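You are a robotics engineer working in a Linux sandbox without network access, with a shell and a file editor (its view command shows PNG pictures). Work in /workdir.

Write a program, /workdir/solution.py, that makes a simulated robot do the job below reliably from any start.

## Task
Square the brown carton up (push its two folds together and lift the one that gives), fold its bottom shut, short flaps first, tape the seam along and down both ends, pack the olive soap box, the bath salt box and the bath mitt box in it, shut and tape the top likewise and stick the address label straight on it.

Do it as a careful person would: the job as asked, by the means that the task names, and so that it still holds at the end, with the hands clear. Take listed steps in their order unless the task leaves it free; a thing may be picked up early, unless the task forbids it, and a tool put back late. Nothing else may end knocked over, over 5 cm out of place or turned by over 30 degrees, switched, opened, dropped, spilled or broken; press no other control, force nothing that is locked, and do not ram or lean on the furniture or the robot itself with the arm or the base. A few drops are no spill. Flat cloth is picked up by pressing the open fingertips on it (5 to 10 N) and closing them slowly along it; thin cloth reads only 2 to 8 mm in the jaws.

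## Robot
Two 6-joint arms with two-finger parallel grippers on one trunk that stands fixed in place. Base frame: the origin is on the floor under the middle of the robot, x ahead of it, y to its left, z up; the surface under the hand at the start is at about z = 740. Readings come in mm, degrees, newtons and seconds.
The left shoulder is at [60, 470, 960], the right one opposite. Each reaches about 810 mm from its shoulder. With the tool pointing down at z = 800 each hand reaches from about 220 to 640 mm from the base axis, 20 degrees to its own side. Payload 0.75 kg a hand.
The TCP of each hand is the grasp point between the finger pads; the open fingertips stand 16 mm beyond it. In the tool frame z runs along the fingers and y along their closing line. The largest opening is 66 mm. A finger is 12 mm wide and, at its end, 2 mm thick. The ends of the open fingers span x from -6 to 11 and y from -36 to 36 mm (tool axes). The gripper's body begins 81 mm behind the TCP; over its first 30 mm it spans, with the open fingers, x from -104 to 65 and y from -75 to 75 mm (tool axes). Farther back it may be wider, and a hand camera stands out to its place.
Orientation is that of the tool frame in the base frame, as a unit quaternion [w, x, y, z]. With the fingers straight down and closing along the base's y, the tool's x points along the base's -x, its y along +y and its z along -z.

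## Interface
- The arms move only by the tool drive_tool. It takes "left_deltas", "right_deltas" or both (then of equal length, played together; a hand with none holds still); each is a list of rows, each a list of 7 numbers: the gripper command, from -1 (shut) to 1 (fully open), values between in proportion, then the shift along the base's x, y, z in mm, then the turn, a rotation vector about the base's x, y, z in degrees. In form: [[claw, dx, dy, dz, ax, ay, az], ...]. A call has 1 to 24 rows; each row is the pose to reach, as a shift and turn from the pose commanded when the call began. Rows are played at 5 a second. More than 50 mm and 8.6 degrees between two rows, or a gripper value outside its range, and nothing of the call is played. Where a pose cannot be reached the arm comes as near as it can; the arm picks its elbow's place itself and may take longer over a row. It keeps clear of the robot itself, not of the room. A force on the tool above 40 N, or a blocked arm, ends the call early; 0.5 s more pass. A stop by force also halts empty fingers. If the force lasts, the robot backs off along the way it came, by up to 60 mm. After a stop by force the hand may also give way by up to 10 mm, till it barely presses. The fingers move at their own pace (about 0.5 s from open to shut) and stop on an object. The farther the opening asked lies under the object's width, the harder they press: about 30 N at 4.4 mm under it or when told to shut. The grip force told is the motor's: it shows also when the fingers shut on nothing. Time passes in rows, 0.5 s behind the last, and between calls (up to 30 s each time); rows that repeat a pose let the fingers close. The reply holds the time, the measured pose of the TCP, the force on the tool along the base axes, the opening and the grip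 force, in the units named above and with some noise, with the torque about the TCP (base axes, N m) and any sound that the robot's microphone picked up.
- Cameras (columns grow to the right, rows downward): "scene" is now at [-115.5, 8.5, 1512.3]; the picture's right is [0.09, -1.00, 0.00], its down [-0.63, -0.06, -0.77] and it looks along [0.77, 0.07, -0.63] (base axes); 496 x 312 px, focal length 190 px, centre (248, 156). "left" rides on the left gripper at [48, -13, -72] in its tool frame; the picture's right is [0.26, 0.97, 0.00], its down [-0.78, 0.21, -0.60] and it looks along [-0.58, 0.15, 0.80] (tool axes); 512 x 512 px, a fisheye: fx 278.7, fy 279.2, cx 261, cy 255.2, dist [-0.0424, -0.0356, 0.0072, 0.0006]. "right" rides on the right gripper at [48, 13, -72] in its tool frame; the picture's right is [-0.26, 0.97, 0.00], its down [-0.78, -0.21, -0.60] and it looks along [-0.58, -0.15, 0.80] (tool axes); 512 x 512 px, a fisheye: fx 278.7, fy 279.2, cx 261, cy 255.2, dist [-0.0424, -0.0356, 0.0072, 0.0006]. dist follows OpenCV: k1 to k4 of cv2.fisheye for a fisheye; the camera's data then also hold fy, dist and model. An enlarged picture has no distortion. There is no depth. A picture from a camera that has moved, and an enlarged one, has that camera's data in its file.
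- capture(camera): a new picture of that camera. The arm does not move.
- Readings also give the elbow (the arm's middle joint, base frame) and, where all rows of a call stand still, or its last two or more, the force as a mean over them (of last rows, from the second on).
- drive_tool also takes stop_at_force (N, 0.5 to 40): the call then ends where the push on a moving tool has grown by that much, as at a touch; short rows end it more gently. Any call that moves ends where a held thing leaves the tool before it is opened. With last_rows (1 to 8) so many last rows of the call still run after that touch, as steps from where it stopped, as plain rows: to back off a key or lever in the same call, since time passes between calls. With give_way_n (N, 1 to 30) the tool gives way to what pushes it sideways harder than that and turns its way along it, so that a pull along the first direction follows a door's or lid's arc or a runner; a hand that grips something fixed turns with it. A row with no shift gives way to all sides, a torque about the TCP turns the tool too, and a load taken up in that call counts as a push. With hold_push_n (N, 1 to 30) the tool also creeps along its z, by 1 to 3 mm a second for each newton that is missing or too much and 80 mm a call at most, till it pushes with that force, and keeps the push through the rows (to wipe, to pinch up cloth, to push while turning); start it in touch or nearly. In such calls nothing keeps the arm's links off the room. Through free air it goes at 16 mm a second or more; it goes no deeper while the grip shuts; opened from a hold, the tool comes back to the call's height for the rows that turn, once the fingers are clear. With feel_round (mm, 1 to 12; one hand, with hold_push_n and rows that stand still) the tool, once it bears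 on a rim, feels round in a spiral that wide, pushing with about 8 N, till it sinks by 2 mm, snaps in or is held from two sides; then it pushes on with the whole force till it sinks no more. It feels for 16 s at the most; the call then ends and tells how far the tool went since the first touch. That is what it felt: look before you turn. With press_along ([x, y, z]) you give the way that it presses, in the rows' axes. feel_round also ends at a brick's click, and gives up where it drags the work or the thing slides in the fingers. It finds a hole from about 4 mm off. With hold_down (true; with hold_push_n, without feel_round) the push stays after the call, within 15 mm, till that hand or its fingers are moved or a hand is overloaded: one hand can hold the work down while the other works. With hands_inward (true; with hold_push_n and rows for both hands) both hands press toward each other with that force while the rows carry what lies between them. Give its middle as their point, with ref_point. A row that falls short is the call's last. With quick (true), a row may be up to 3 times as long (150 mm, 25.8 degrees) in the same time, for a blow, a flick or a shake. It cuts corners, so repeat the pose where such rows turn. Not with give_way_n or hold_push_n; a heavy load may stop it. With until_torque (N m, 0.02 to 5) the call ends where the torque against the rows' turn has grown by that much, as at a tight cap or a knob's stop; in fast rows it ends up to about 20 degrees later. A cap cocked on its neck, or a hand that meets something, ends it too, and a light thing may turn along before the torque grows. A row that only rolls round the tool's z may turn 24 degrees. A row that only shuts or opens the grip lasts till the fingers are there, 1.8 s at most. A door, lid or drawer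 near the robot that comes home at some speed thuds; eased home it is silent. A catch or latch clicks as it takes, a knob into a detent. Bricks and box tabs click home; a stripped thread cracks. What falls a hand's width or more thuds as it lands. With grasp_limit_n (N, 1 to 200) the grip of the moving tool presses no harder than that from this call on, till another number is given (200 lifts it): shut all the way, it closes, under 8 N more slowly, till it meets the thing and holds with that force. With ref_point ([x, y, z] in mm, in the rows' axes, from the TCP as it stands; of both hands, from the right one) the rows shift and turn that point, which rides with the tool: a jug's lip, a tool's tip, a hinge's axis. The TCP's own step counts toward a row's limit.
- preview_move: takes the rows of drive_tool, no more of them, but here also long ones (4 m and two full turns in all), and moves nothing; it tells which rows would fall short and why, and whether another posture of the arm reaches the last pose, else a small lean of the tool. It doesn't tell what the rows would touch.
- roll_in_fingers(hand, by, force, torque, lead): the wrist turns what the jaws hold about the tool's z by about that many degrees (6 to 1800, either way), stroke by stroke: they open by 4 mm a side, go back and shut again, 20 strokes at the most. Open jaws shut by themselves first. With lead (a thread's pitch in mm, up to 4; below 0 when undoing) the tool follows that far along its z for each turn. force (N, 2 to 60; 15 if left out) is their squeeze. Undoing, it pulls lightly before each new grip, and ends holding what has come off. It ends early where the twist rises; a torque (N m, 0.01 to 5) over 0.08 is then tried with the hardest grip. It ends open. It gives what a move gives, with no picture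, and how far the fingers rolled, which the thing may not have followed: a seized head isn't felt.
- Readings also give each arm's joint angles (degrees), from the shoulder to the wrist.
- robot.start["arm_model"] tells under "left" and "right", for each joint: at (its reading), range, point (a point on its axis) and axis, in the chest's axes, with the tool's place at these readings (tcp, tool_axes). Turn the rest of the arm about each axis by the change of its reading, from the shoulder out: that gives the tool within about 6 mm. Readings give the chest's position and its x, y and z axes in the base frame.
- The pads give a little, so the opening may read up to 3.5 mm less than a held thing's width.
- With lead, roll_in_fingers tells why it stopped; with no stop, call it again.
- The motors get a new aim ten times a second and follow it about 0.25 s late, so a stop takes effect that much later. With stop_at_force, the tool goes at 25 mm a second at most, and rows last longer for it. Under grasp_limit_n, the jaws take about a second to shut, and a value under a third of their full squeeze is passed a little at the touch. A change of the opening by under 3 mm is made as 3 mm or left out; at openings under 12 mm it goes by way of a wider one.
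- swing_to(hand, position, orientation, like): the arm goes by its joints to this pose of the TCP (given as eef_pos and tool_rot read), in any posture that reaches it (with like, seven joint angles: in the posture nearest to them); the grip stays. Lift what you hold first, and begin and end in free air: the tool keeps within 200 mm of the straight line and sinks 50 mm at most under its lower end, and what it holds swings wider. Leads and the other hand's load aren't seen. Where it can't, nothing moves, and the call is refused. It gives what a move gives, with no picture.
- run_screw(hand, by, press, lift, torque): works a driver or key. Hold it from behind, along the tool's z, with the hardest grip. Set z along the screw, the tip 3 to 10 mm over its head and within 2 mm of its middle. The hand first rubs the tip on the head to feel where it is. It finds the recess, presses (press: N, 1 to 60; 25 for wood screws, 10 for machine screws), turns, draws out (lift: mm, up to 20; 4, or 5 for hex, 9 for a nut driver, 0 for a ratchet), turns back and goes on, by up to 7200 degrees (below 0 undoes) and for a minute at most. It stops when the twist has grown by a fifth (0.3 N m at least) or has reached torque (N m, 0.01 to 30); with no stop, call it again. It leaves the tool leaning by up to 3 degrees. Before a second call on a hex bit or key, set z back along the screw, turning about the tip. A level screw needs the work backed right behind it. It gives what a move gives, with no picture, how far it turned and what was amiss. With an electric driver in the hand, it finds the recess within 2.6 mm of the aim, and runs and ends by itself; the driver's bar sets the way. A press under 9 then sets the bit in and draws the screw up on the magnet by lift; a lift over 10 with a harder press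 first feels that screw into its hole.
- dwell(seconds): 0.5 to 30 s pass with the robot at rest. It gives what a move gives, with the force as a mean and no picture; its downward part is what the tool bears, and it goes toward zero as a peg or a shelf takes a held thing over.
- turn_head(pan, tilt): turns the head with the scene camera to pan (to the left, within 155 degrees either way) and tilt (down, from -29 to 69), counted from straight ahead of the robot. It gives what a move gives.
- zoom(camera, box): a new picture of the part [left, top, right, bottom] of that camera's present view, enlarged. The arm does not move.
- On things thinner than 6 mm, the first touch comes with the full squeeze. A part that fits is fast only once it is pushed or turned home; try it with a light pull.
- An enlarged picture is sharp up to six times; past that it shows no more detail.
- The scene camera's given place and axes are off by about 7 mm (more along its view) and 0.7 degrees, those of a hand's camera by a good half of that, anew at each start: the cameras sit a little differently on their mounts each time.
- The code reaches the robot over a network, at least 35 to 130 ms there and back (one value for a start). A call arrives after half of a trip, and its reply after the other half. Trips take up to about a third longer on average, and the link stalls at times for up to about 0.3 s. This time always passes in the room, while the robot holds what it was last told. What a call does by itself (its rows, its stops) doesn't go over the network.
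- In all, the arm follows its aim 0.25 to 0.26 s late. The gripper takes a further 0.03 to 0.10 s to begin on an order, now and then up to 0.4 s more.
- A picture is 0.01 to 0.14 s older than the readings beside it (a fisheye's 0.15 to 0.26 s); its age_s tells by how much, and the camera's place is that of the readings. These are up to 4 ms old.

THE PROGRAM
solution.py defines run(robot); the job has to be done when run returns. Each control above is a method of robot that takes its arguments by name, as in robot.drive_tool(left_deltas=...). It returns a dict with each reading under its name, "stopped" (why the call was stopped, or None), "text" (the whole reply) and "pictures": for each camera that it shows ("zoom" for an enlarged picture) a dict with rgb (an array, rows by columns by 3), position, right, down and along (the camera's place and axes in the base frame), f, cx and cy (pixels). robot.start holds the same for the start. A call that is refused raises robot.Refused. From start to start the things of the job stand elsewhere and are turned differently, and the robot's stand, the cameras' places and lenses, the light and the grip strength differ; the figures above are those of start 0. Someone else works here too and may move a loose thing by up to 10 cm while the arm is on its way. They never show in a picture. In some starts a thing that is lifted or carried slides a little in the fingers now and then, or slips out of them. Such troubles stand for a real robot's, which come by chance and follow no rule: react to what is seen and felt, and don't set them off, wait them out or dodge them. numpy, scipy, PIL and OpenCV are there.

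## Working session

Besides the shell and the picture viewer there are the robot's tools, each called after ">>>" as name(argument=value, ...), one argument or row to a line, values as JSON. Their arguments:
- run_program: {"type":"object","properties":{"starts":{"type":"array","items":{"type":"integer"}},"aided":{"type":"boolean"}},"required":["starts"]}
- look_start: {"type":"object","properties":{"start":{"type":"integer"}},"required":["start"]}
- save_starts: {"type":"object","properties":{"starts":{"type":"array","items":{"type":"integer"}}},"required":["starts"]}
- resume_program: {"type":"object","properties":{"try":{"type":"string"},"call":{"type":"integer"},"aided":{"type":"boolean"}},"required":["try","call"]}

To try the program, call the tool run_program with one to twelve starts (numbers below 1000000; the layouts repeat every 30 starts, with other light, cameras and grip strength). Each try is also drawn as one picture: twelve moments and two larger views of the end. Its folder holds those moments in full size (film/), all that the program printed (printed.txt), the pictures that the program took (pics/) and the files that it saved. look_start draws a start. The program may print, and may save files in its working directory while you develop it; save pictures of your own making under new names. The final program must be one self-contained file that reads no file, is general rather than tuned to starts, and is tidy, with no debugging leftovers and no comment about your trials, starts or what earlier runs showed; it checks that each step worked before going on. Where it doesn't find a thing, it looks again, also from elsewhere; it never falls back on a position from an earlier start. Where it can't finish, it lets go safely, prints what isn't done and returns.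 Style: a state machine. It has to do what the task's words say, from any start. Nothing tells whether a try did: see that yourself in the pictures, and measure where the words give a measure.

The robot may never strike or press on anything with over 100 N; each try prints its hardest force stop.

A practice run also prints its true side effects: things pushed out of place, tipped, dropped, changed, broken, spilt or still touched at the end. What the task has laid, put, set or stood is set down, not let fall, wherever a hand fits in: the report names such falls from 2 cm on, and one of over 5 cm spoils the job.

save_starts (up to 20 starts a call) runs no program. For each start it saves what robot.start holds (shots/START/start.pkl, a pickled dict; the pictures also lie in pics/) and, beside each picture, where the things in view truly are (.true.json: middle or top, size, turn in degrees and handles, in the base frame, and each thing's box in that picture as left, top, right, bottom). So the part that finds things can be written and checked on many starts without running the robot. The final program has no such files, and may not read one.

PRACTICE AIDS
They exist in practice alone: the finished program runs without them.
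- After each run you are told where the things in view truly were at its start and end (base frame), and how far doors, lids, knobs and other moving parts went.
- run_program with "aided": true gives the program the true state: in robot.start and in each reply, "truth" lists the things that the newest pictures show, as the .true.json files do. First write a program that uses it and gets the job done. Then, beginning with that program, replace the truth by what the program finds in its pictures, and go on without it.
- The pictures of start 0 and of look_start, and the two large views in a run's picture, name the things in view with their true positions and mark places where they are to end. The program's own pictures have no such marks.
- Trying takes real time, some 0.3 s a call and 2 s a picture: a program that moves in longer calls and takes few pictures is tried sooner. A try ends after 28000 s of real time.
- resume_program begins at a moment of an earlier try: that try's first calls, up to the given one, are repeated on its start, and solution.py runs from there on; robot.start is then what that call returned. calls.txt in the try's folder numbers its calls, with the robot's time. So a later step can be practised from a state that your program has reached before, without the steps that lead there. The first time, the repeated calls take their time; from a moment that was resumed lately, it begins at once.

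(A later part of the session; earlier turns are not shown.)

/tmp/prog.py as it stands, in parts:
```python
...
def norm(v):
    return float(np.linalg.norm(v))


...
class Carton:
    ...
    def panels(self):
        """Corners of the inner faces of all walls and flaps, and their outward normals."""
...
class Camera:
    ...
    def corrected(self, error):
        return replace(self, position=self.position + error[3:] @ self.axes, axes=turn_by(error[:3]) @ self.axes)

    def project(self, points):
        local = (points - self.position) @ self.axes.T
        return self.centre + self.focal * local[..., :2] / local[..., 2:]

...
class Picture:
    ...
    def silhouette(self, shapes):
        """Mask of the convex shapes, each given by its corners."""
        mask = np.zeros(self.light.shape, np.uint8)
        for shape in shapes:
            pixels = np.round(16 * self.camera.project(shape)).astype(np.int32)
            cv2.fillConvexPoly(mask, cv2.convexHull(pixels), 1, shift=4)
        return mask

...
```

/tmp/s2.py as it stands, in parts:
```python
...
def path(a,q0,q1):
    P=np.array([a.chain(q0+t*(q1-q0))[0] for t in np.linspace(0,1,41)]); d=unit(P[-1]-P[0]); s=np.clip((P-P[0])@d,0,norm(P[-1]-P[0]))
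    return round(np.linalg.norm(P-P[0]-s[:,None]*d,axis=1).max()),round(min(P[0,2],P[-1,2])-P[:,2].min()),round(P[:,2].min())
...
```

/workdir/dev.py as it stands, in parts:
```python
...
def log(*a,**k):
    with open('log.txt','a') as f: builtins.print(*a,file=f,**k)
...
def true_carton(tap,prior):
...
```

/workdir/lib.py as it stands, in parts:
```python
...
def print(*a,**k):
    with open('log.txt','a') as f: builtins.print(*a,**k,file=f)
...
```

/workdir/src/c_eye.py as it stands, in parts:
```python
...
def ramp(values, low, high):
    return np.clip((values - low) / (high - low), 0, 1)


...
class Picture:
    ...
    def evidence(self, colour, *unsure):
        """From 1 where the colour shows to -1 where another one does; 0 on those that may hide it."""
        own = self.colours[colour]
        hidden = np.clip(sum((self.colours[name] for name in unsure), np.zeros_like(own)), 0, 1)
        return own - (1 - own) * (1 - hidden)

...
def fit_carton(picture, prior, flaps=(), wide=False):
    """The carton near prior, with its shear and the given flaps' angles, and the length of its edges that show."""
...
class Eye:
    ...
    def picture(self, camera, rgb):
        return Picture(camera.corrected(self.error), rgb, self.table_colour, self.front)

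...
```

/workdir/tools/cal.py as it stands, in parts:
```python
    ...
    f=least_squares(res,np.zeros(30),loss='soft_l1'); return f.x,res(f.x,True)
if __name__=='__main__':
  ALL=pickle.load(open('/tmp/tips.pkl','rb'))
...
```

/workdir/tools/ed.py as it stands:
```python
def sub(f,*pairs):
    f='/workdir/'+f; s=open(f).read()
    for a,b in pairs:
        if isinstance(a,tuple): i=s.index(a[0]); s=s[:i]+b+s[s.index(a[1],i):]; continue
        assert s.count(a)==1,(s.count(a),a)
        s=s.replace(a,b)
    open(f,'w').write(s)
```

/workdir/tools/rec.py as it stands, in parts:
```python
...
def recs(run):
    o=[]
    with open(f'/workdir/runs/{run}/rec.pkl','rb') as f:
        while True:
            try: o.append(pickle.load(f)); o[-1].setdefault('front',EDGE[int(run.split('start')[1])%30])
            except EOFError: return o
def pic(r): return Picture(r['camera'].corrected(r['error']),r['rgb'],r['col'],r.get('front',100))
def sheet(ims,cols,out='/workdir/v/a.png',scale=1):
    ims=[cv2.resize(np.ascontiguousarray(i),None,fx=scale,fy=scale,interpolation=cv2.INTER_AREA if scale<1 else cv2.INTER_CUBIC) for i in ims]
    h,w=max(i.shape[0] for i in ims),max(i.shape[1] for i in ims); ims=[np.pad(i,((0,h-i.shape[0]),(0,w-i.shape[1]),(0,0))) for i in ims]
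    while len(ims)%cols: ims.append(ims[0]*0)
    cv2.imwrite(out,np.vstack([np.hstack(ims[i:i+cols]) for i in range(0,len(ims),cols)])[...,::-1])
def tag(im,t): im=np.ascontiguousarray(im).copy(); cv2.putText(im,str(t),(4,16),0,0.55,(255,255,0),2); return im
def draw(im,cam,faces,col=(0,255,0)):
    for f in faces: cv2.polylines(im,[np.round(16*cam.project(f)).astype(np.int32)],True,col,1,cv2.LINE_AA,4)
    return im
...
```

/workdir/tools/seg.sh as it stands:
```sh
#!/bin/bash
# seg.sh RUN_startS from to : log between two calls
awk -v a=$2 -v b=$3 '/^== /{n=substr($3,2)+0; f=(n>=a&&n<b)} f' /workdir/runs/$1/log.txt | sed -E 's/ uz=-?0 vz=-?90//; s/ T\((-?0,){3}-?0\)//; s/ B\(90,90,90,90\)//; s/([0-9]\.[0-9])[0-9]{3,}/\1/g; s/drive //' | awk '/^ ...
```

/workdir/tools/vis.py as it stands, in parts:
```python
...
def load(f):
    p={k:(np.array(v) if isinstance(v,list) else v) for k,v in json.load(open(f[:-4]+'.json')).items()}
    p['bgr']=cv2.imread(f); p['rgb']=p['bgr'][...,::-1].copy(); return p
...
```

```bash
cd /workdir && a=$(grep "== take_gun" runs/083_start54/log.txt | head -1 | sed 's/.*@//'); b=$(grep "== take_gun" runs/083_start54/log.txt | sed -n 3p | sed 's/.*@//'); tools/seg.sh 083_start54 $a $b; grep -E "== (take_gun|check_tape)" runs/083_start54/log.txt | tr '\n' ' '
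```

```text
take_gun@244:  tape gun[246] (498,-154) 2 None
  tape gun[250] (498,-156) 5 err(4,-4) 2
  roller[256] u,w,z (-55,-28,29) lean 5 rips 0 true-believed in gun axes(-1,-2,-5) tilt 94 w21.9
  pivot 1 2.3 285
hold_flaps@257:  conf[260] mid(380,50,859) u-25 th=88 B(54,90,54,90)  ERR(0,-2,0) yaw0 th-2 
  e688  glim[262] mid(380,49,859) u-26 th=89  ERR(0,-2,0) yaw-1 th-1 
tape_first_end@262:[266] R p(481,16,1078) e[-22.6  28.8  -7.2] F(8,2,-11) w24.8 heard: rip
[267] R p(481,16,1101) e[-22.7  29.2  -5.3] F(6,1,-10) w24.8 heard: rip
  roller[269] u,w,z (22,-5,22) lean -4 rips 2 true-believed in gun axes(4,-2,-4) tilt 95 w21.6
  pivot 2 2.3 314
  miss [5.6 2.8 1.5]
  miss [-0.4  0.2 -1.3]
[273] R p(492,6,1116) e[-6.5 13.  -3.4] F(-2,-3,4) w23.0 heard: rip
  roller[274] u,w,z (26,-1,13) lean -5 rips 3 true-believed in gun axes(3,-8,3) tilt 89 w23.0
  pivot -6 -2.3 322
  landed -6.5 3
  sunk -0.1
[276] R p(451,26,1111) e[-4.9 10.  -3. ] F(9,8,5) w22.7 heard: rip, rip
  roller[277] u,w,z (84,-3,11) lean -9 rips 5 true-believed in gun axes(4,-9,2) tilt 90 w22.7
tape_seam@277:[284] R p(369,64,1108) e[-13.   12.9  -5.8] F(8,9,5) w23.2 heard: rip, rip
[285] R p(348,73,1107) e[-12.8  12.2  -7.2] F(7,11,3) w23.2 heard: rip
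  roller[286] u,w,z (195,-5,4) lean -8 rips 8 true-believed in gun axes(2,-10,4) tilt 88 w23.2
[287] L p(420,108,929) e[9.  6.1 9.5] F(1,0,6) w65.9 heard: snap
  roller[289] u,w,z (189,0,13) lean -9 rips 8 true-believed in gun axes(3,-4,-3) tilt 96 w21.9
  pivot -2 3.0 272
  e666  glim[291] mid(400,43,859) u-26 th=89  ERR(1,-2,0) yaw-1 th-1 
tape_last_end@291:[295] R p(146,171,1006) e[6.5 9.1 2.5] F(-6,12,-6) w25.9 heard: rip
  roller[298] u,w,z (191,0,-35) lean 68 rips 9 true-believed in gun axes(0,-19,18) tilt 96 w26.2
cut_tape@298:[300] R p(271,107,1165) e[-7.1 11.4 -2.6] F(0,3,-8) w22.4 heard: snap
  roller[302] u,w,z (-58,-35,26) lean 5 rips 9 true-believed in gun axes(10,-3,-5) tilt 98 w21.9
  pivot 1 3.7 278
return_gun@303:  look[315] mid(400,43,859) u-26 th=89  err(0,-1,0) yaw-1 tilt90
check_tape@315:  tape [63, 61, 60, 62, 62, 63, 62, 63, 64, 57, 62, 62, 61, 0, 1, -1]
review_taping@316:  wide[318] mid(400,43,859) u-26 th=89  err(0,-1,0) yaw-1 tilt90
take_gun@318:  tape gun[320] (509,-144) 6 None
  tape gun[324] (509,-145) 8 err(3,-3) 2
  roller[330] u,w,z (-57,-27,31) lean 5 rips 9 true-believed in gun axes(0,-1,-5) tilt 93 w21.9
  pivot 1 1.7 287
hold_flaps@331:  conf[338] mid(399,43,859) u-26 th=90  ERR(0,-2,0) yaw-1 th-0 
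  e590  glim[340] mid(400,38,859) u-26 th=89  ERR(1,-2,0) yaw-0 th-1 
tape_first_end@340:[344] R p(505,6,1080) e[-20.5  28.7  -4.4] F(6,0,-9) w24.6 heard: rip
[345] R p(504,8,1100) e[-21.8  29.9  -5.2] F(6,-1,-9) w24.6 heard: rip
  roller[347] u,w,z (26,-5,22) lean -4 rips 11 true-believed in gun axes(5,-1,-5) tilt 95 w21.6
  pivot 2 2.7 301
  miss [4.9 3.9 3. ]
  miss [-0.6 -0.1 -4.6]
[351] R p(508,-1,1114) e[-6.  13.7 -1.5] F(3,0,8) w22.7 heard: rip
  roller[352] u,w,z (32,1,12) lean -5 rips 12 true-believed in gun axes(3,-9,4) tilt 89 w22.7
  pivot -7 -2.9 328
  landed -8.0 12
  sunk 0.8
[354] R p(471,18,1106) e[-4.4 11.1 -5.7] F(11,9,4) w23.2 heard: rip, rip
  roller[355] u,w,z (85,-2,7) lean -8 rips 14 true-believed in gun axes(4,-11,1) tilt 90 w23.2
tape_seam@355:[362] R p(393,55,1107) e[-9.2 12.  -5.4] F(9,9,4) w23.2 heard: rip, rip
[363] R p(366,66,1099) e[-12.3  12.3 -13.3] F(8,9,1) w22.1 heard: rip, snap
  roller[364] u,w,z (195,-8,-4) lean -7 rips 17 true-believed in gun axes(3,-6,-1) tilt 92 w22.1
  roller[367] u,w,z (193,2,10) lean -9 rips 17 true-believed in gun axes(3,-5,-3) tilt 95 w21.9
  pivot -2 3.0 275
  e627  glim[369] mid(409,38,859) u-26 th=86  ERR(0,-2,0) yaw-1 th-4 
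tape_last_end@369:[373] R p(148,170,1000) e[3.3 9.7 4.6] F(-6,15,-6) w25.4 heard: rip
  roller[376] u,w,z (193,-1,-36) lean 71 rips 18 true-believed in gun axes(0,-17,18) tilt 96 w25.7
cut_tape@376:[377] R p(257,113,1136) e[-31.1  22.1 -31.2] F(1,4,-9) w22.7 heard: snap
  roller[380] u,w,z (-59,-35,26) lean 5 rips 18 true-believed in gun axes(9,-4,-6) tilt 98 w21.9
  pivot 4 4.7 280
return_gun@381:  look[393] mid(411,37,859) u-25 th=88  err(0,-2,0) yaw-1 tilt90
check_tape@393:  tape [65, 64, 59, 61, 63, 60, 63, 61, 61, 63, 62, 62, 62, -4, -3, 0]
review_taping@394:  wide[396] mid(410,38,859) u-25 th=89  err(0,-2,0) yaw-1 tilt90
== take_gun @244 == check_tape @315 == take_gun @318 == check_tape @393 == take_gun @396 == check_tape @473 == take_gun @476 == check_tape @551 == take_gun @724 == take_gun @750 == check_tape @821 == take_gun @824 == check_tape @895 
```

```bash
cd /workdir && cat tools/rec.py; for d in runs/083_start*; do echo "--- $d"; grep -E "^  tape \[" $d/log.txt; done; sed -n '/def is_taped/,/^    def /p' src/c_eye.py
```

```text
"""rec.py: load records of a run"""
import sys,pickle,glob; sys.path.insert(0,'/workdir')
from dev import *
import builtins; print=builtins.print
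def recs(run):
    o=[]
    with open(f'/workdir/runs/{run}/rec.pkl','rb') as f:
        while True:
            try: o.append(pickle.load(f)); o[-1].setdefault('front',EDGE[int(run.split('start')[1])%30])
            except EOFError: return o
def pic(r): return Picture(r['camera'].corrected(r['error']),r['rgb'],r['col'],r.get('front',100))
def sheet(ims,cols,out='/workdir/v/a.png',scale=1):
    ims=[cv2.resize(np.ascontiguousarray(i),None,fx=scale,fy=scale,interpolation=cv2.INTER_AREA if scale<1 else cv2.INTER_CUBIC) for i in ims]
    h,w=max(i.shape[0] for i in ims),max(i.shape[1] for i in ims); ims=[np.pad(i,((0,h-i.shape[0]),(0,w-i.shape[1]),(0,0))) for i in ims]
    while len(ims)%cols: ims.append(ims[0]*0)
    cv2.imwrite(out,np.vstack([np.hstack(ims[i:i+cols]) for i in range(0,len(ims),cols)])[...,::-1])
def tag(im,t): im=np.ascontiguousarray(im).copy(); cv2.putText(im,str(t),(4,16),0,0.55,(255,255,0),2); return im
def draw(im,cam,faces,col=(0,255,0)):
    for f in faces: cv2.polylines(im,[np.round(16*cam.project(f)).astype(np.int32)],True,col,1,cv2.LINE_AA,4)
    return im
_C={}
def at(run,call):
    if run not in _C: _C[run]=recs(run)
    return min(_C[run][::-1],key=lambda r:abs(r['call']-call))
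def shots(run,*pairs,cols=3,scale=0.9,crop=(slice(None),slice(None))): sheet([tag(at(f'{run}_start{s}',c)['rgb'][crop],f'{s}@{c}') for s,c in pairs],cols,scale=scale)
--- runs/083_start0
  tape [62, 63, 63, 63, 62, 64, 64, 64, 63, 62, 62, 62, 62, 58, 54, 54]
  tape [65, 61, 61, 62, 63, 64, 63, 60, 63, 60, 60, 59, 59, 26, 22, 21]
--- runs/083_start1
  tape [69, 64, 65, 64, 65, 69, 67, 67, 66, 67, 67, 61, 64, 71, 68, 76]
  tape [67, 64, 66, 66, 65, 64, 65, 62, 62, 64, 61, 62, 61, 58, 55, 55]
--- runs/083_start20
  tape [61, 62, 63, 63, 63, 64, 67, 62, 62, 61, 64, 60, 62, 64, 53, 56]
  tape [63, 65, 62, 61, 62, 60, 60, 61, 63, 61, 59, 56, 56, 21, 19, 15]
--- runs/083_start22
--- runs/083_start27
  tape [63, 60, 61, 62, 62, 62, 62, 63, 62, 62, 62, 61, 60, 60, 59, 57]
  tape [63, 62, 61, 61, 62, 62, 63, 62, 61, 60, 59, 58, 57, 49, 45, 44]
--- runs/083_start54
  tape [63, 61, 60, 62, 62, 63, 62, 63, 64, 57, 62, 62, 61, 0, 1, -1]
  tape [65, 64, 59, 61, 63, 60, 63, 61, 61, 63, 62, 62, 62, -4, -3, 0]
  tape [65, 64, 64, 61, 60, 64, 63, 62, 60, 64, 63, 63, 62, 1, 2, 0]
  tape [63, 61, 63, 62, 61, 61, 62, 59, 63, 65, 61, 62, 64, -1, 0, 3]
  tape [63, 62, 64, 65, 64, 64, 62, 62, 62, 58, 57, 60, 56, -2, 1, -1]
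  tape [61, 61, 65, 62, 59, 64, 61, 62, 61, 61, 60, 59, 59, 51, 46, 46]
--- runs/083_start59
  tape [64, 63, 63, 61, 63, 64, 64, 64, 64, 64, 65, 64, 63, 39, 38, 35]
  tape [64, 63, 64, 64, 65, 66, 63, 61, 62, 60, 60, 59, 58, 15, 13, 12]
--- runs/083_start7
  tape [64, 62, 62, 61, 67, 67, 64, 63, 64, 62, 61, 63, 60, 62, 55, 56]
  tape [66, 65, 65, 64, 62, 63, 62, 63, 62, 62, 59, 58, 58, 30, 17, 20]
    def is_taped(self, top, run, across):
        """Whether the seam, and the wall under its last end, are warmer in colour than the card on either side."""
        seam = top + np.arange(-90, 91, 15)[:, None] * run
        wall = top + SEAM / 2 * run - vec(12, 22, 32)[:, None] * EZ
        picture = self.look(top, 260)
        points = np.vstack([seam, wall])[:, None] + vec(-12, 12, -48, -40, 40, 48)[:, None] * across
        warmth = picture.values(cv2.GaussianBlur(picture.warmth, (0, 0), 1), points)
        contrast = warmth[:, :2].min(axis=1) - np.median(warmth[:, 2:], axis=1)
        print("  tape", np.round(100 * contrast).astype(int).tolist())
        return contrast[:len(seam)].min() > 0.2 and contrast[len(seam):].min() > 0.04

    def shows_inside(self, carton, kind):
```

```bash
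cd /workdir && for d in runs/083_start*; do echo "--- $d"; awk '/^== /{st=$2} /^  roller/{ if (st=="tape_seam" || st=="tape_last_end" || (st=="tape_first_end")) print st, $3,$4,$6, $12,$13,$14,$15,$16}' $d/log.txt | sed -E 's/tape_//; s/u,w,z //; s/axes//; s/tilt //; s/first_end/F/; s/last_end/L/; s/seam/S/; s/gun //' | paste - - - - - - | sed -E 's/\t/ | /g' | cut -c1-260; done
```

```text
--- runs/083_start0
F (24,-4,21) lean rips 92 w21.6   | F (26,-1,16) lean rips 90 w21.6   | F (81,-3,16) lean rips 90 w21.6   | S (203,-4,16) lean rips 90 w21.6   | S (198,-1,21) lean rips 91 w21.6   | L (208,0,-40) lean rips 92 w24.0  
F (22,-4,22) lean rips 93 w21.6   | F (23,4,17) lean rips 91 w21.6   | F (83,0,17) lean rips 91 w21.6   | S (198,0,17) lean rips 91 w21.6   | S (196,2,22) lean rips 91 w21.6   | L (204,4,-32) lean rips 95 w24.2  
--- runs/083_start1
F (21,-4,22) lean rips 93 w21.6   | F (19,3,17) lean rips 92 w21.6   | F (77,-2,16) lean rips 90 w21.6   | S (207,-2,14) lean rips 89 w21.6   | S (199,1,20) lean rips 90 w21.6   | L (205,-1,-40) lean rips 93 w24.3  
F (21,-5,21) lean rips 94 w21.6   | F (23,2,17) lean rips 91 w21.6   | F (83,-2,16) lean rips 90 w21.6   | S (204,-8,12) lean rips 90 w21.6   | S (196,-1,20) lean rips 91 w21.6   | L (200,0,-41) lean rips 92 w24.9  
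--- runs/083_start20
F (24,-4,21) lean rips 92 w21.7   | F (25,4,15) lean rips 90 w21.7   | F (83,-1,15) lean rips 90 w21.7   | S (205,-3,14) lean rips 90 w21.7   | S (197,1,21) lean rips 91 w21.7   | L (207,1,-40) lean rips 92 w23.6  
F (20,-7,20) lean rips 94 w21.7   | F (28,1,14) lean rips 90 w21.7   | F (84,-2,14) lean rips 90 w21.7   | S (202,-6,8) lean rips 89 w21.7   | S (196,2,17) lean rips 90 w21.7   | L (205,7,-36) lean rips 95 w23.2  
--- runs/083_start22
--- runs/083_start27
F (17,-7,26) lean rips 93 w21.5   | F (25,4,15) lean rips 90 w21.5   | F (81,-2,15) lean rips 90 w21.5   | S (206,-3,14) lean rips 90 w21.5   | S (198,1,23) lean rips 90 w21.5   | L (202,-3,-32) lean rips 94 w24.2  
F (24,-3,23) lean rips 92 w21.8   | F (22,2,16) lean rips 91 w21.8   | F (79,-2,15) lean rips 90 w21.8   | S (197,-2,15) lean rips 90 w21.8   | S (196,2,19) lean rips 90 w21.8   | L (204,2,-36) lean rips 92 w23.8  
--- runs/083_start54
F (22,-5,22) lean rips 95 w21.6   | F (26,-1,13) lean rips 89 w23.0   | F (84,-3,11) lean rips 90 w22.7   | S (195,-5,4) lean rips 88 w23.2   | S (189,0,13) lean rips 96 w21.9   | L (191,0,-35) lean rips 96 w26.2  
F (26,-5,22) lean rips 95 w21.6   | F (32,1,12) lean rips 89 w22.7   | F (85,-2,7) lean rips 90 w23.2   | S (195,-8,-4) lean rips 92 w22.1   | S (193,2,10) lean rips 95 w21.9   | L (193,-1,-36) lean rips 96 w25.7  
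F (31,-3,22) lean rips 96 w21.6   | F (35,0,12) lean rips 89 w23.0   | F (84,-4,8) lean rips 90 w23.2   | S (196,-9,-2) lean rips 92 w21.9   | S (195,-1,10) lean rips 95 w21.9   | L (245,-1,-18) lean rips 96 w25.9  
F (32,-4,22) lean rips 95 w21.6   | F (37,-2,8) lean rips 88 w23.8   | F (83,-2,6) lean rips 88 w23.8   | S (190,-7,-5) lean rips 90 w23.0   | S (195,-1,5) lean rips 94 w21.9   | L (245,-2,-20) lean rips 97 w27.3  
F (22,-4,22) lean rips 96 w21.6   | F (27,0,12) lean rips 89 w22.7   | F (83,-4,9) lean rips 90 w23.0   | S (195,-12,-5) lean rips 92 w23.2   | S (197,1,13) lean rips 97 w21.9   | L (198,-1,-39) lean rips 98 w26.2  
F (26,-4,21) lean rips 97 w21.6   | F (30,1,13) lean rips 89 w22.7   | F (83,-2,9) lean rips 90 w23.2   | S (200,-12,-4) lean rips 94 w23.0   | S (199,-1,9) lean rips 97 w22.1   | L (191,-1,-41) lean rips 96 w26.2  
--- runs/083_start59
F (22,-4,23) lean rips 96 w21.6   | F (30,1,15) lean rips 90 w22.1   | F (86,-3,13) lean rips 90 w22.1   | S (203,-4,10) lean rips 90 w22.4   | S (196,0,17) lean rips 94 w21.8   | L (201,-2,-40) lean rips 95 w24.4  
F (22,-5,22) lean rips 95 w21.8   | F (25,3,15) lean rips 91 w21.8   | F (82,-2,13) lean rips 90 w22.1   | S (203,-9,7) lean rips 92 w21.8   | S (198,1,15) lean rips 94 w21.8   | L (193,4,-32) lean rips 96 w25.2  
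--- runs/083_start7
F (22,-5,24) lean rips 94 w21.8   | F (25,-1,18) lean rips 92 w21.8   | F (79,-4,16) lean rips 90 w21.8   | S (206,-8,16) lean rips 90 w21.8   | S (198,0,23) lean rips 91 w21.8   | L (194,1,-35) lean rips 94 w25.8  
F (20,-4,22) lean rips 94 w21.8   | F (26,2,15) lean rips 91 w22.1   | F (83,0,14) lean rips 90 w22.1   | S (203,-7,9) lean rips 89 w22.1   | S (194,2,18) lean rips 93 w21.8   | L (193,3,-25) lean rips 93 w26.0  
```

```bash
cd /workdir && python3 - <<'E'
import sys; sys.path.insert(0,'tools')
from rec import *
ims=[]
for s in (0,1,7,20,27,54,59):
    R=[r for r in recs(f'083_start{s}') if r['kind']=='tape']
    for r in (R[0],R[-1]):
        top,run,across=r['args']; cam=r['camera'].corrected(r['error']); c=cam.project(np.array([top+60*run-20*EZ]))[0].astype(int)
        im=r['rgb']; x0=np.clip(c[0]-130,0,im.shape[1]-260); y0=np.clip(c[1]-130,0,im.shape[0]-260)
        ims.append(tag(im[y0:y0+260,x0:x0+260],f"{s}@{r['call']}"))
sheet(ims,6,scale=0.85)
E
```

```text
(no output)
```

View /workdir/v/a.png

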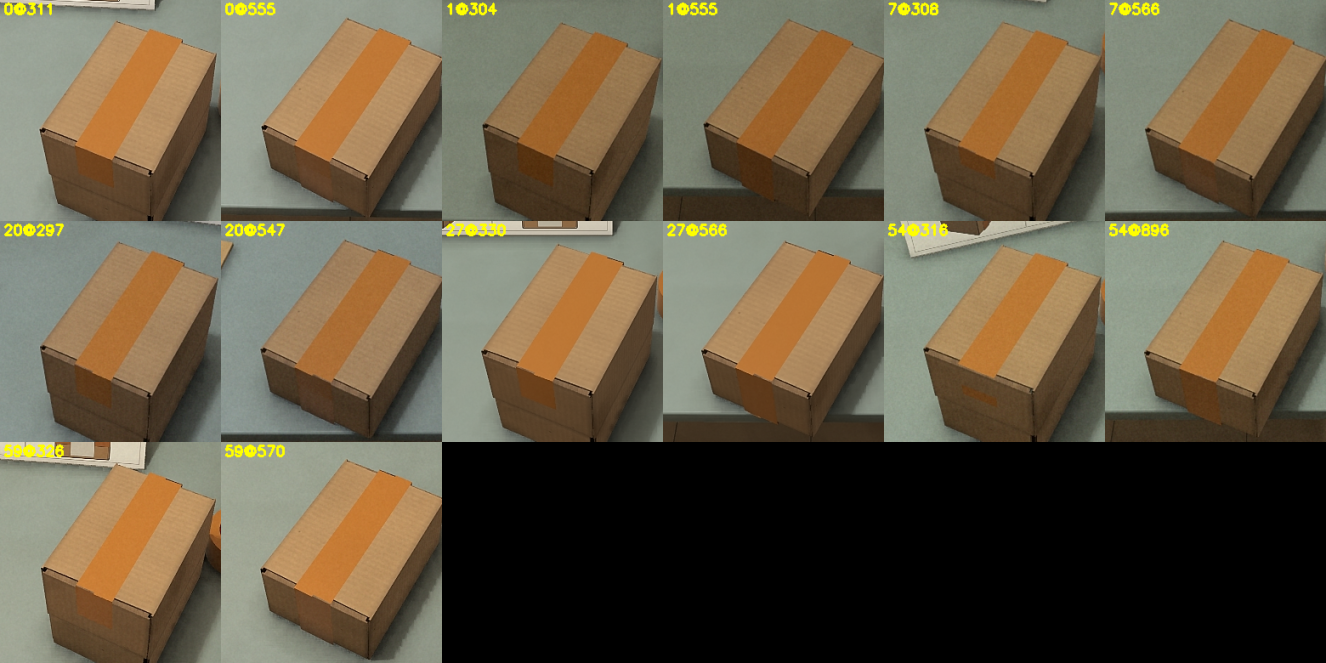

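```bash
cd /workdir && sed -n '/^class Picture/,/^class Eye/p' src/c_eye.py | head -150; sed -n '/    def fit_carton/,/    def gun(/p' src/c_eye.py; grep -n "    def " src/c_eye.py
```

```text
class Picture:
    """A picture of the head camera. Its colours are judged against the table's, which takes out the light."""

    def __init__(self, camera, rgb, table_colour, table_front=100.0):
        self.camera = camera
        self.tone = np.log((rgb + 4.0) / (table_colour + 4)).astype(np.float32)
        red, blue = self.tone[..., 0] - self.tone[..., 1], self.tone[..., 2] - self.tone[..., 1]
        self.light = self.tone.max(axis=2)
        self.warmth = red - blue
        grey = 1 - ramp(np.maximum(np.abs(red - 0.03), np.abs(blue - 0.03)), 0.12, 0.2)
        self.colours = {
            "card": ramp(red, 0.08, 0.18) * ramp(-blue, 0.09, 0.19) * ramp(red, 1.1, 0.9),
            "red": ramp(red, 0.6, 0.8) * ramp(blue, -0.36, -0.24),
            "amber": ramp(red, 0.25, 0.4) * ramp(-blue, 0.33, 0.45),
            "green": ramp(-red, 0.15, 0.3) * ramp(-blue, 0.12, 0.27),
            "pink": ramp(red, 0.18, 0.3) * ramp(blue, -0.08, 0.04) * ramp(red, 0.95, 0.8),
            "blue": ramp(blue - red, 0.3, 0.5) * ramp(blue, 0.15, 0.3),
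            "white": grey * ramp(self.tone.min(axis=2), 0.08, 0.22),
            "table": grey * ramp(red, 0.07, 0.04) * ramp(self.light, -0.8, -0.6) * ramp(self.light, 0.35, 0.25)}
        floor = self.silhouette([region((0, table_front + 10), (-900, 900), TABLE)])
        self.colours["card"] *= 1 - floor
        self.colours["dark"] = np.maximum((1 - self.colours["card"]) * ramp(self.light, -0.4, -0.55), floor)

    def evidence(self, colour, *unsure):
        """From 1 where the colour shows to -1 where another one does; 0 on those that may hide it."""
        own = self.colours[colour]
        hidden = np.clip(sum((self.colours[name] for name in unsure), np.zeros_like(own)), 0, 1)
        return own - (1 - own) * (1 - hidden)

    def values(self, image, points):
        """What an image of this picture's size holds where points show; 0 outside it."""
        pixels = self.camera.project(points).astype(np.float32)
        found = cv2.remap(image, pixels.reshape(-1, pixels.shape[-2], 2), None, cv2.INTER_LINEAR)
        return found.reshape(points.shape[:-1] + image.shape[2:])

    def silhouette(self, shapes):
        """Mask of the convex shapes, each given by its corners."""
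        mask = np.zeros(self.light.shape, np.uint8)
        for shape in shapes:
            pixels = np.round(16 * self.camera.project(shape)).astype(np.int32)
            cv2.fillConvexPoly(mask, cv2.convexHull(pixels), 1, shift=4)
        return mask

    def total(self, image, shapes):
        mask = self.silhouette(shapes)
        return cv2.mean(image, mask)[0] * cv2.countNonZero(mask)

    def share(self, image, shapes):
        return cv2.mean(image, self.silhouette(shapes))[0]

    def blob(self, colour, region, z):
        """Middle of the largest patch of a colour that lies in a region, if it is at the height z; or None."""
        mask = (self.colours[colour] > 0.5) * self.silhouette([region])
        count, _, stats, middles = cv2.connectedComponentsWithStats(cv2.morphologyEx(mask, cv2.MORPH_CLOSE, np.ones((3, 3))))
        areas = stats[1:, cv2.CC_STAT_AREA] / self.camera.scale(region.mean(axis=0)) ** 2
        return self.camera.on_level(middles[1 + areas.argmax()], z) if count > 1 and areas.max() > 500 else None

    @cached_property
    def slopes(self):
        """Gradients of light and of warmth, but for those round the robot's hands."""
        clear = cv2.erode(1 - self.colours["dark"], np.ones((5, 5)))
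        return np.dstack([clear * cv2.Sobel(cv2.GaussianBlur(image, (0, 0), 1.2), -1, dx, 1 - dx, scale=1 / 8)
                          for image in (self.light, self.warmth) for dx in (1, 0)]), clear

    def edge_support(self, faces):
        """How well the picture bears out those edges of the flat faces that the faces themselves do not hide."""
        eye = self.camera.position
        starts, ends = faces.reshape(-1, 3), np.roll(faces, -1, axis=1).reshape(-1, 3)
        points = starts[:, None] + np.linspace(0.06, 0.94, 9)[:, None] * (ends - starts)[:, None]
        sides = faces[:, 1] - faces[:, 0], faces[:, 3] - faces[:, 0]
        frames = np.linalg.inv(np.stack([*sides, eye - faces[:, 0]], axis=2))
        local = np.einsum("fij,epj->epfi", frames, points - eye)
        reach = -1 / np.minimum(local[..., 2], -1e-9)
        hidden = ((reach < 0.992) & (np.abs(local[..., :2] * reach[..., None] - 0.5) < 0.5).all(axis=3)).any(axis=2)
        runs = self.camera.project(ends) - self.camera.project(starts)
        slopes, clear = (self.values(image, points) for image in self.slopes)
        lengths = np.linalg.norm(runs, axis=1, keepdims=True)
        across = np.abs(slopes[..., ::2] * runs[:, None, 1:] - slopes[..., 1::2] * runs[:, None, :1]).sum(axis=2)
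        return np.sum(~hidden * (lengths * across / (across + 0.04 * lengths + 1e-9) - 0.3 * lengths * clear)) / 9

    def fingertips(self, pos, rot, width, reach):
        """Where the ends of the open fingers show, within reach of where this pose puts them, and how plainly."""
        half = 36
        darkness = cv2.copyMakeBorder(2 * ramp(np.exp(self.light), 0.8, 0.4) - 1, *[200] * 4, cv2.BORDER_CONSTANT, value=0)
        scores, tips = [], []
        for side in (-1, 1):
            pixels = self.camera.project(pos + ((FINGER_SHAPE + width / 2 * EY) * (1, side, 1)) @ rot.T)
            tips.append(pixels[:4].mean(axis=0))
            fine = np.zeros((8 * (2 * half + 1),) * 2, np.uint8)
            cv2.fillConvexPoly(fine, cv2.convexHull(np.round(8 * (pixels - tips[-1] + half + 0.5) - 0.5).astype(np.int32)), 255)
            finger = cv2.resize(fine, None, fx=1 / 8, fy=1 / 8, interpolation=cv2.INTER_AREA).astype(np.float32)
            weight = cv2.getGaussianKernel(2 * half + 1, norm(pixels[4:].mean(axis=0) - tips[-1]) / 4, cv2.CV_32F)
            template = (finger - cv2.GaussianBlur(finger, (0, 0), 2)) * weight * weight.T
            window = cv2.getRectSubPix(darkness, (2 * (half + reach) + 1,) * 2, tuple(tips[-1] + 200))
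            scores.append(cv2.matchTemplate(window, template / np.abs(template).sum(), cv2.TM_CCORR))
        spread = np.ones((19, 19), np.uint8)
        both = cv2.dilate(scores[0], spread) + cv2.dilate(scores[1], spread)
        near = cv2.dilate(np.uint8(both == both.max()), spread)
        peaks = [cv2.minMaxLoc(cv2.resize(score * near, None, fx=4, fy=4, interpolation=cv2.INTER_CUBIC)) for score in scores]
        return (np.array([tip + (np.array(peak[3]) - 1.5) / 4 - reach for tip, peak in zip(tips, peaks)]),
                np.array([peak[1] for peak in peaks]))


def climb(score, start, steps, levels):
    """Pattern search for the highest score, with steps that are halved levels times."""
    best = np.array(start, float)
    top = score(best)
    for level in range(levels):
        for _ in range(20):
            origin = best
            for move in [*np.diag(np.asarray(steps) / 2 ** level), None]:
                for trial in (best + move, best - move) if move is not None else (2 * best - origin,):
                    value = score(trial)
                    if value > top:
                        best, top = trial, value
                        break
            if best is origin:
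                break
    return top, best


def fit_carton(picture, prior, flaps=(), wide=False):
    """The carton near prior, with its shear and the given flaps' angles, and the length of its edges that show."""
    evidence = picture.evidence("card", "dark", "green", "pink", "blue", "red")

    def carton(x):
        sheared = replace(prior, shear=prior.shear + x[3] * (prior.shear > 10)).with_flaps({f: x[4 + i] for i, f in enumerate(flaps)})
        return sheared.moved(prior.middle + vec(x[0], x[1], 0), x[2])

    def slabs(x):
        faces, normals = carton(x).panels()
        return np.hstack([faces, faces + CARD * normals[:, None]]), normals

    def outline_score(x):
        return picture.total(evidence, slabs(x)[0]) - (0.2 if prior.lying else 2) * x[3] ** 2 - 1e4 * max(abs(x[2]) - 75, 0)

    def edge_score(x):
        corners, normals = slabs(x)
        outside = np.sum(normals * (picture.camera.position - corners[:, 0]), axis=1) > 0
        return picture.edge_support(np.where(outside[:, None, None], corners[:, 4:], corners[:, :4]))

    def full_score(x):
        return outline_score(x) + 4 * edge_score(x)

    rest = [prior.flaps[flap] for flap in flaps]
    starts = [(0, 0, angle, 0) for angle in ((0, -30, 30, -60, 60) if wide else (0,))]
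    _, x = max((climb(lambda x: outline_score([*x, *rest]), start, (24, 24, 10, 12), 3) for start in starts), key=lambda fit: fit[0])
    x = np.append(x, rest)
    for rounds in range(2):
        _, x[:4] = climb(lambda pose: full_score([*pose, *x[4:]]), x[:4], (3, 3, 2, 2), 3)
26:    def of(cls, data):
30:    def corrected(self, error):
33:    def project(self, points):
37:    def on_level(self, pixel, z):
41:    def scale(self, point):
49:    def __init__(self, camera, rgb, table_colour, table_front=100.0):
69:    def evidence(self, colour, *unsure):
75:    def values(self, image, points):
81:    def silhouette(self, shapes):
89:    def total(self, image, shapes):
93:    def share(self, image, shapes):
96:    def blob(self, colour, region, z):
104:    def slopes(self):
110:    def edge_support(self, faces):
126:    def fingertips(self, pos, rot, width, reach):
171:    def carton(x):
175:    def slabs(x):
179:    def outline_score(x):
182:    def edge_score(x):
187:    def full_score(x):
209:    def box(x):
212:    def score(x):
226:    def score(origin, axes):
236:    def gun(x):
250:    def label(x):
253:    def score(x):
279:    def __init__(self, rig):
285:    def face(self, pan):
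297:    def zoom(self, point, half_width):
304:    def picture(self, camera, rgb):
307:    def look(self, point, half_width):
310:    def overview(self):
313:    def search(self, name, attempt):
324:    def sight_hand(self, arm):
327:    def note_touch(self, arm, z):
330:    def calibrate(self):
334:        def pose(x, arm, reading):
337:        def residuals(x):
348:        def mild(square):
365:    def flat_carton(self):
368:    def likeliest(self, guesses, *flaps):
370:        def attempt():
378:    def nearest(self, prior, *flaps):
382:    def carton(self, prior, *flaps):
386:    def glimpse(self, prior, *flaps):
392:    def is_taped(self, top, run, across):
403:    def shows_inside(self, carton, kind):
408:    def still_shows(self, label):
413:    def gun_pivot(self, gun, arm):
419:        def roller_score(x):
429:    def is_raised(self, carton, flap):
438:    def find(self, name, colour, place, half_width, fit, least_share):
440:        def attempt():
448:    def gun(self):
451:    def box(self, kind):
455:    def label(self, least_share=0.8):
458:    def stuck_label(self, place):
461:    def lane(self, pin):
```

```bash
cd /workdir && sed -n 192,206p src/c_eye.py; sed -n 278,324p src/c_eye.py; sed -n 365,392p src/c_eye.py; python3 - <<'E'
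import sys; sys.path.insert(0,'tools')
from rec import *
ims=[]
R=[r for r in recs('083_start22') if r['kind']=='glimpse']
for r in [R[1],R[2],R[3]]:
    cam=r['camera'].corrected(r['error']); c=r['found']
    im=r['rgb'].copy(); draw(im,cam,c.panels()[0]); ims.append(tag(im,r['call']))
sheet(ims,3,scale=0.9)
E
```

```text
    _, x = max((climb(lambda x: outline_score([*x, *rest]), start, (24, 24, 10, 12), 3) for start in starts), key=lambda fit: fit[0])
    x = np.append(x, rest)
    for rounds in range(2):
        _, x[:4] = climb(lambda pose: full_score([*pose, *x[4:]]), x[:4], (3, 3, 2, 2), 3)
        for i in range(4, len(x)):
            angles = [angle for angle in range(-60 if flaps[i - 4] == BACK_BOTTOM else -15, 96, 3) if abs(angle - rest[i - 4]) <= 48]
            x[i] = max(angles, key=lambda angle: full_score(np.where(np.arange(len(x)) == i, angle, x)))
        if not flaps:
            break
    not_card = picture.share(np.maximum(-evidence, 0), slabs(x)[0])
    return carton(x), edge_score(x) / picture.camera.scale(prior.middle) - 3000 * max(not_card - 0.07, 0)


def fit_box(picture, kind, spot, foot=TABLE + BOARD[2]):
    colours = picture.colours

    def __init__(self, rig):
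        self.rig, self.robot = rig, rig.robot
        self.camera = self.table_colour = self.pan = None
        self.error, self.front = np.zeros(6), 100.0
        self.sightings, self.touches = [], []

    def face(self, pan):
        if pan == self.pan:
            return
        self.robot.turn_head(pan=pan, tilt=HEAD_TILT)
        data = self.robot.capture(camera="scene")["pictures"]["scene"]
        self.pan, self.camera = pan, Camera.of(data)
        if self.table_colour is None:
            tones = Picture(self.camera, data["rgb"], vec(120, 128, 120))
            samples = tones.values(data["rgb"], grid(np.arange(330, 600, 10), np.arange(-600, 600, 10))).reshape(-1, 3) + 1.0
            greyish = np.abs(np.log(samples[:, ::2] / samples[:, 1:2]) + 0.06).max(axis=1) < 0.15
            self.table_colour = np.median(samples[greyish], axis=0)

    def zoom(self, point, half_width):
        camera = self.camera.corrected(self.error)
        half = min(half_width * camera.scale(point) / PICTURE_SIZE[0], 0.5) * PICTURE_SIZE
        middle = np.clip(camera.project(point), half, PICTURE_SIZE - half)
        data = self.robot.zoom(camera="scene", box=[round(v) for v in (*(middle - half), *(middle + half))])["pictures"]["zoom"]
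        return Camera.of(data), data["rgb"]

    def picture(self, camera, rgb):
        return Picture(camera.corrected(self.error), rgb, self.table_colour, self.front)

    def look(self, point, half_width):
        return self.picture(*self.zoom(point, half_width))

    def overview(self):
        return self.look(WORK_MIDDLE, 760)

    def search(self, name, attempt):
        """The first thing that attempt finds, while the head looks from one side and the other."""
        for pan in HEAD_PANS:
            self.face(pan)
            found = attempt()
            if found is not None:
                return found
        raise Trouble(f"the {name} is not to be seen")

    # ------------------------------------------------------------ calibration

    def sight_hand(self, arm):
    def flat_carton(self):
        return self.likeliest([Carton(vec(440, y, TABLE + CARD), turn(EZ, -95)) for y in (20, 160)])

    def likeliest(self, guesses, *flaps):
        """The carton, from the rough guess that fits it best; of its flaps, those given are measured too."""
        def attempt():
            picture = self.look(guesses[0].middle, 520)
            rough, _ = max((fit_carton(picture, guess, wide=True) for guess in guesses), key=lambda fit: fit[1])
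            carton, edges = fit_carton(self.look(rough.middle, 300), rough, flaps)
            return carton if edges > LEAST_EDGES else None

        return self.search("carton", attempt)

    def nearest(self, prior, *flaps):
        self.face(0)
        return fit_carton(self.look(prior.middle, 300), prior, flaps)

    def carton(self, prior, *flaps):
        carton, edges = self.nearest(prior, *flaps)
        return carton if edges > PLAIN_EDGES and norm(carton.middle - prior.middle) < 40 else self.likeliest([prior], *flaps)

    def glimpse(self, prior, *flaps):
        """The carton while the hands hide much of it; prior, if too little of it shows."""
        carton, edges = self.nearest(prior, *flaps)
        print("  glimpse", round(edges))
        return carton if edges > LEAST_EDGES and carton.is_near(prior, 35, 14) else prior

    def is_taped(self, top, run, across):
```

View /workdir/v/a.png

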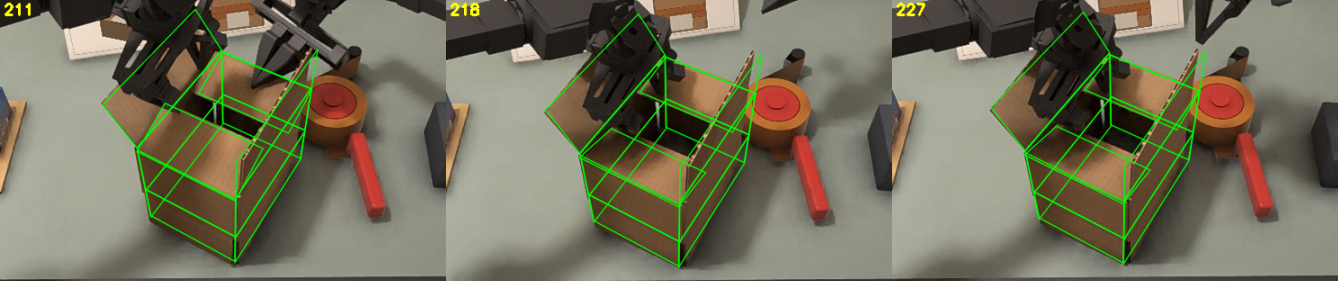

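```bash
cd /workdir && ls tools; nproc; cat > /tmp/warm.py <<'E'
import sys; sys.path.insert(0,'/workdir/tools')
from rec import *
for run in sorted(glob.glob('/workdir/runs/08[013]_start*')):
    run=run.split('/')[-1]
    try: R=recs(run)
    except Exception as e: print(run,e); continue
    G=[r for r in R if r['kind']=='red tape gun']; C=[r for r in R if r['kind']=='note' and r['tag']=='held']
    if not G or not C: continue
    g=G[0]['found']; p=pic(G[0]); m=p.silhouette([g.origin+ROLL_SHAPE@g.axes.T])>0
    w=p.warmth[m&(p.colours['card']>0.5)]
    o=f"{run} roll {np.round(np.percentile(w,[5,20,50,90]),2).tolist()}"
    for r in (C[0],C[-1]):
        p=pic(r); m=cv2.erode(p.silhouette(r['true'].panels()[0]),np.ones((7,7)))>0
        w=p.warmth[m&(p.colours['card']>0.5)]; o+=f" card {np.round(np.percentile(w,[10,50,80,95]),2).tolist()}"
    print(o)
E
python3 /tmp/warm.py 2>&1 | sed -E 's/([0-9]\.[0-9]{2})[0-9]+/\1/g'
```

```text
brief.sh
build.py
cal.py
dat.py
dry.py
dry2.py
dryall.sh
dryres.py
drysol.py
ed.py
fitj.py
fitj2.py
fitk.py
lanes.py
last.sh
maps.py
mont.py
plan.py
quick.py
rec.py
sag.py
scan.py
seg.sh
summ.py
tips.py
vis.py
2
080_start1 roll [0.81, 1.05, 1.21, 1.37] card [0.5, 0.64, 0.78, 0.97] card [0.52, 0.62, 0.79, 1.1]
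080_start12 roll [0.82, 1.08, 1.22, 1.34] card [0.52, 0.6, 0.68, 0.87] card [0.52, 0.58, 0.67, 0.89]
080_start40 roll [0.74, 0.95, 1.14, 1.24] card [0.49, 0.63, 0.71, 0.89] card [0.52, 0.65, 1.11, 1.32]
080_start54 roll [0.77, 0.97, 1.14, 1.26] card [0.5, 0.66, 0.79, 1.0] card [0.5, 0.66, 0.79, 1.0]
080_start59 roll [0.74, 0.98, 1.16, 1.26] card [0.49, 0.62, 0.76, 0.98] card [0.51, 0.59, 0.68, 0.93]
080_start7 roll [0.79, 1.05, 1.2, 1.31] card [0.51, 0.65, 0.78, 1.02] card [0.54, 0.64, 0.76, 0.96]
080_start9 roll [0.8, 1.03, 1.22, 1.32] card [0.48, 0.6, 0.71, 0.86] card [0.5, 0.56, 0.65, 0.88]
081_start1 roll [0.81, 1.04, 1.21, 1.35] card [0.5, 0.64, 0.77, 0.95] card [0.55, 0.65, 0.8, 1.12]
081_start2 roll [0.78, 1.01, 1.16, 1.3] card [0.49, 0.61, 0.72, 0.92] card [0.52, 0.59, 0.69, 0.88]
081_start21 roll [0.71, 0.93, 1.11, 1.21] card [0.47, 0.61, 0.68, 0.91] card [0.52, 0.59, 0.67, 0.88]
081_start27 roll [0.8, 1.0, 1.17, 1.26] card [0.48, 0.63, 0.73, 0.93] card [0.49, 0.65, 0.73, 0.97]
081_start38 roll [0.78, 1.05, 1.18, 1.31] card [0.49, 0.64, 0.76, 0.89] card [0.51, 0.6, 0.7, 0.93]
081_start40 roll [0.73, 0.96, 1.14, 1.25] card [0.51, 0.64, 0.73, 0.91] card [0.54, 0.64, 0.74, 0.94]
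081_start54 roll [0.76, 0.97, 1.14, 1.26] card [0.5, 0.64, 0.75, 0.97] card [0.55, 0.66, 0.77, 1.0]
081_start59 roll [0.76, 0.98, 1.16, 1.27] card [0.49, 0.61, 0.69, 0.93] card [0.49, 0.61, 0.69, 0.93]
083_start0 roll [0.74, 0.93, 1.12, 1.23] card [0.51, 0.63, 0.71, 0.94] card [0.53, 0.61, 0.69, 0.9]
083_start1 roll [0.81, 1.05, 1.21, 1.35] card [0.5, 0.63, 0.75, 0.94] card [0.53, 0.62, 0.73, 0.98]
083_start20 roll [0.77, 1.0, 1.15, 1.29] card [0.49, 0.61, 0.69, 0.88] card [0.52, 0.6, 0.71, 0.9]
083_start22 roll [0.76, 0.98, 1.12, 1.23] card [0.49, 0.59, 0.68, 0.9] card [0.49, 0.59, 0.68, 0.9]
083_start27 roll [0.79, 0.99, 1.17, 1.27] card [0.49, 0.65, 0.74, 0.91] card [0.53, 0.61, 0.71, 0.92]
083_start54 roll [0.76, 0.98, 1.14, 1.26] card [0.51, 0.66, 0.76, 0.96] card [0.54, 0.64, 0.74, 0.97]
083_start59 roll [0.76, 0.98, 1.16, 1.27] card [0.52, 0.61, 0.7, 0.94] card [0.53, 0.61, 0.71, 0.92]
083_start7 roll [0.81, 1.05, 1.19, 1.31] card [0.52, 0.64, 0.74, 0.91] card [0.55, 0.64, 0.76, 0.96]
```

```bash
cd /workdir && cat > tools/evalfit.py <<'E'
"""evalfit.py build | run : error of fit_carton on recorded pictures"""
import sys,os; sys.path.insert(0,'/workdir/tools')
from rec import *
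from multiprocessing import Pool
class T: pass
def corners(c): return c.panels()[0][:4].mean(axis=1)[:,:2], np.array([c.middle+a*c.axes[:,0]*LENGTH/2+b*(c.axes@vec(cos(c.shear),0,sin(c.shear)))*WIDTH/2 for a in(-1,1) for b in(-1,1)])[:,:2]
def dist(c,t,bias):
    a,b=corners(c)[1]-bias,corners(t)[1]
    return np.linalg.norm(a[:,None]-b[None],axis=2).min(axis=1).max()
def one(run):
    out=[]; R=[]
    for r in recs(run):
        if r['kind'] in('glimpse','confirm','carton') and r.get('found') is not None and not r['found'].lying:
            tap=T(); tap.n=r['call']; tap.truth={t['name']:t for t in r['truth']}
            t=true_carton(tap,r['found'])
            if t.seen>2 and t.err<3: R.append((r,t))
    if not R: return out
    bias=np.median([(r['found'].middle-t.middle)[:2] for r,t in R],axis=0)
    states=sorted((int(l.split('@')[1]),l.split()[1]) for l in open(f'/workdir/runs/{run}/log.txt') if l.startswith('=='))
    lane=pickle.load(open(max(glob.glob(f'/workdir/runs/{run}/state*.pkl'),key=os.path.getmtime),'rb')).lane
    for r,t in R:
        st=[s for n,s in states if n<r['call']][-1]
        if r['kind']!='glimpse' and os.environ.get('ALL') is None: continue
        p=pic(r); p.lane=lane
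        c,e=fit_carton(p,r['prior'],r.get('flaps',()))
        out.append((run,r['call'],r['kind'],st,dist(r['found'],t,bias),dist(c,t,bias),dist(r['prior'],t,bias),e))
    return out
if __name__=='__main__':
    runs=[d.split('/')[-1] for d in sorted(glob.glob('/workdir/runs/'+(sys.argv[1] if len(sys.argv)>1 else '08[13]')+'_start*'))]
    with Pool(2) as p: O=sum(p.map(one,runs),[])
    pickle.dump(O,open('/tmp/evalfit.pkl','wb'))
    for k in sorted({o[2:4] for o in O}):
        a=np.array([o[4:] for o in O if o[2:4]==k])
        print(k,len(a),'old',np.percentile(a[:,0],[50,90,100]),'new',np.percentile(a[:,1],[50,90,100]),'prior',np.percentile(a[:,2],[50,90,100]),'edges',a[:,3].min().round())
    print([(o[0][2:].replace('_start','/'),o[1],round(o[4]),round(o[5])) for o in O if o[5]>6.5])
E
python3 - <<'E'
import sys; sys.path.insert(0,'/workdir/tools')
from ed import sub
sub('/workdir/src/c_eye.py',
('''    evidence = picture.evidence("card", "dark", "green", "pink", "blue", "red")

    def carton(x):''','''    evidence = picture.evidence("card", "dark", "green", "pink", "blue", "red") * ramp(picture.warmth, 1.0, 0.85)

    def carton(x):'''))
E
time python3 tools/evalfit.py
```

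```text
('glimpse', 'fold_near_flap') 29 old [ 2.9  9.4 52.9] new [ 2.9  9.4 52.9] prior [ 3.7 10.  38.2] edges 445.0
('glimpse', 'hand_over') 47 old [ 2.4  8.1 57.9] new [ 2.4  5.3 10.4] prior [ 3.5 12.6 57.9] edges 441.0
('glimpse', 'hold_flaps') 24 old [2.  3.1 5.2] new [2.  3.1 5.2] prior [2.7 5.4 6.1] edges 469.0
('glimpse', 'place_carton') 22 old [ 3.4  8.8 17.7] new [ 3.4  8.8 17.7] prior [ 4.3  8.5 20.4] edges 329.0
('glimpse', 'set_box_in') 19 old [3.5 6.2 7.9] new [3.5 6.2 7.9] prior [3.8 5.6 7.9] edges 600.0
('glimpse', 'tape_seam') 25 old [3.1 5.3 8.6] new [3.1 5.3 8.6] prior [ 9.4 16.2 26.4] edges 486.0
[('1/21', 389, 8, 8), ('1/27', 241, 18, 18), ('1/27', 253, 8, 8), ('1/27', 289, 14, 14), ('1/27', 301, 8, 8), ('1/54', 514, 7, 7), ('1/54', 618, 9, 9), ('3/1', 196, 9, 9), ('3/22', 211, 9, 9), ('3/22', 218, 10, 10), ('3/22', 227, 10, 10), ('3/22', 232, 11, 11), ('3/22', 241, 9, 9), ('3/22', 251, 53, 53), ('3/54', 369, 7, 7)]Traceback (most recent call last):
  File "<stdin>", line 3, in <module>
  File "/workdir/tools/ed.py", line 2, in sub
    f='/workdir/'+f; s=open(f).read()
                       ~~~~^^^
FileNotFoundError: [Errno 2] No such file or directory: '/workdir//workdir/src/c_eye.py'

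real	0m19.907s
user	0m36.792s
sys	0m0.361s
```

```bash
cd /workdir && python3 - <<'E'
import sys; sys.path.insert(0,'/workdir/tools')
from ed import sub
sub('src/c_eye.py',
('''    evidence = picture.evidence("card", "dark", "green", "pink", "blue", "red")

    def carton(x):''','''    evidence = picture.evidence("card", "dark", "green", "pink", "blue", "red") * ramp(picture.warmth, 1.0, 0.85)

    def carton(x):'''))
E
python3 tools/evalfit.py
```

```text
('glimpse', 'fold_near_flap') 29 old [ 2.9  9.4 52.9] new [ 2.7  5.2 36.7] prior [ 3.7 10.  38.2] edges 495.0
('glimpse', 'hand_over') 47 old [ 2.4  8.1 57.9] new [2.4 5.3 8.7] prior [ 3.5 12.6 57.9] edges 428.0
('glimpse', 'hold_flaps') 24 old [2.  3.1 5.2] new [2.  3.1 5.2] prior [2.7 5.4 6.1] edges 469.0
('glimpse', 'place_carton') 22 old [ 3.4  8.8 17.7] new [ 3.3  5.2 17.7] prior [ 4.3  8.5 20.4] edges 329.0
('glimpse', 'set_box_in') 19 old [3.5 6.2 7.9] new [3.2 4.4 7.9] prior [3.8 5.6 7.9] edges 572.0
('glimpse', 'tape_seam') 25 old [3.1 5.3 8.6] new [2.2 4.4 4.8] prior [ 9.4 16.2 26.4] edges 487.0
[('1/21', 389, 8, 8), ('1/27', 241, 18, 18), ('1/54', 262, 2, 7), ('3/1', 196, 9, 9), ('3/22', 211, 9, 9), ('3/22', 241, 9, 10), ('3/22', 251, 53, 37)]
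```

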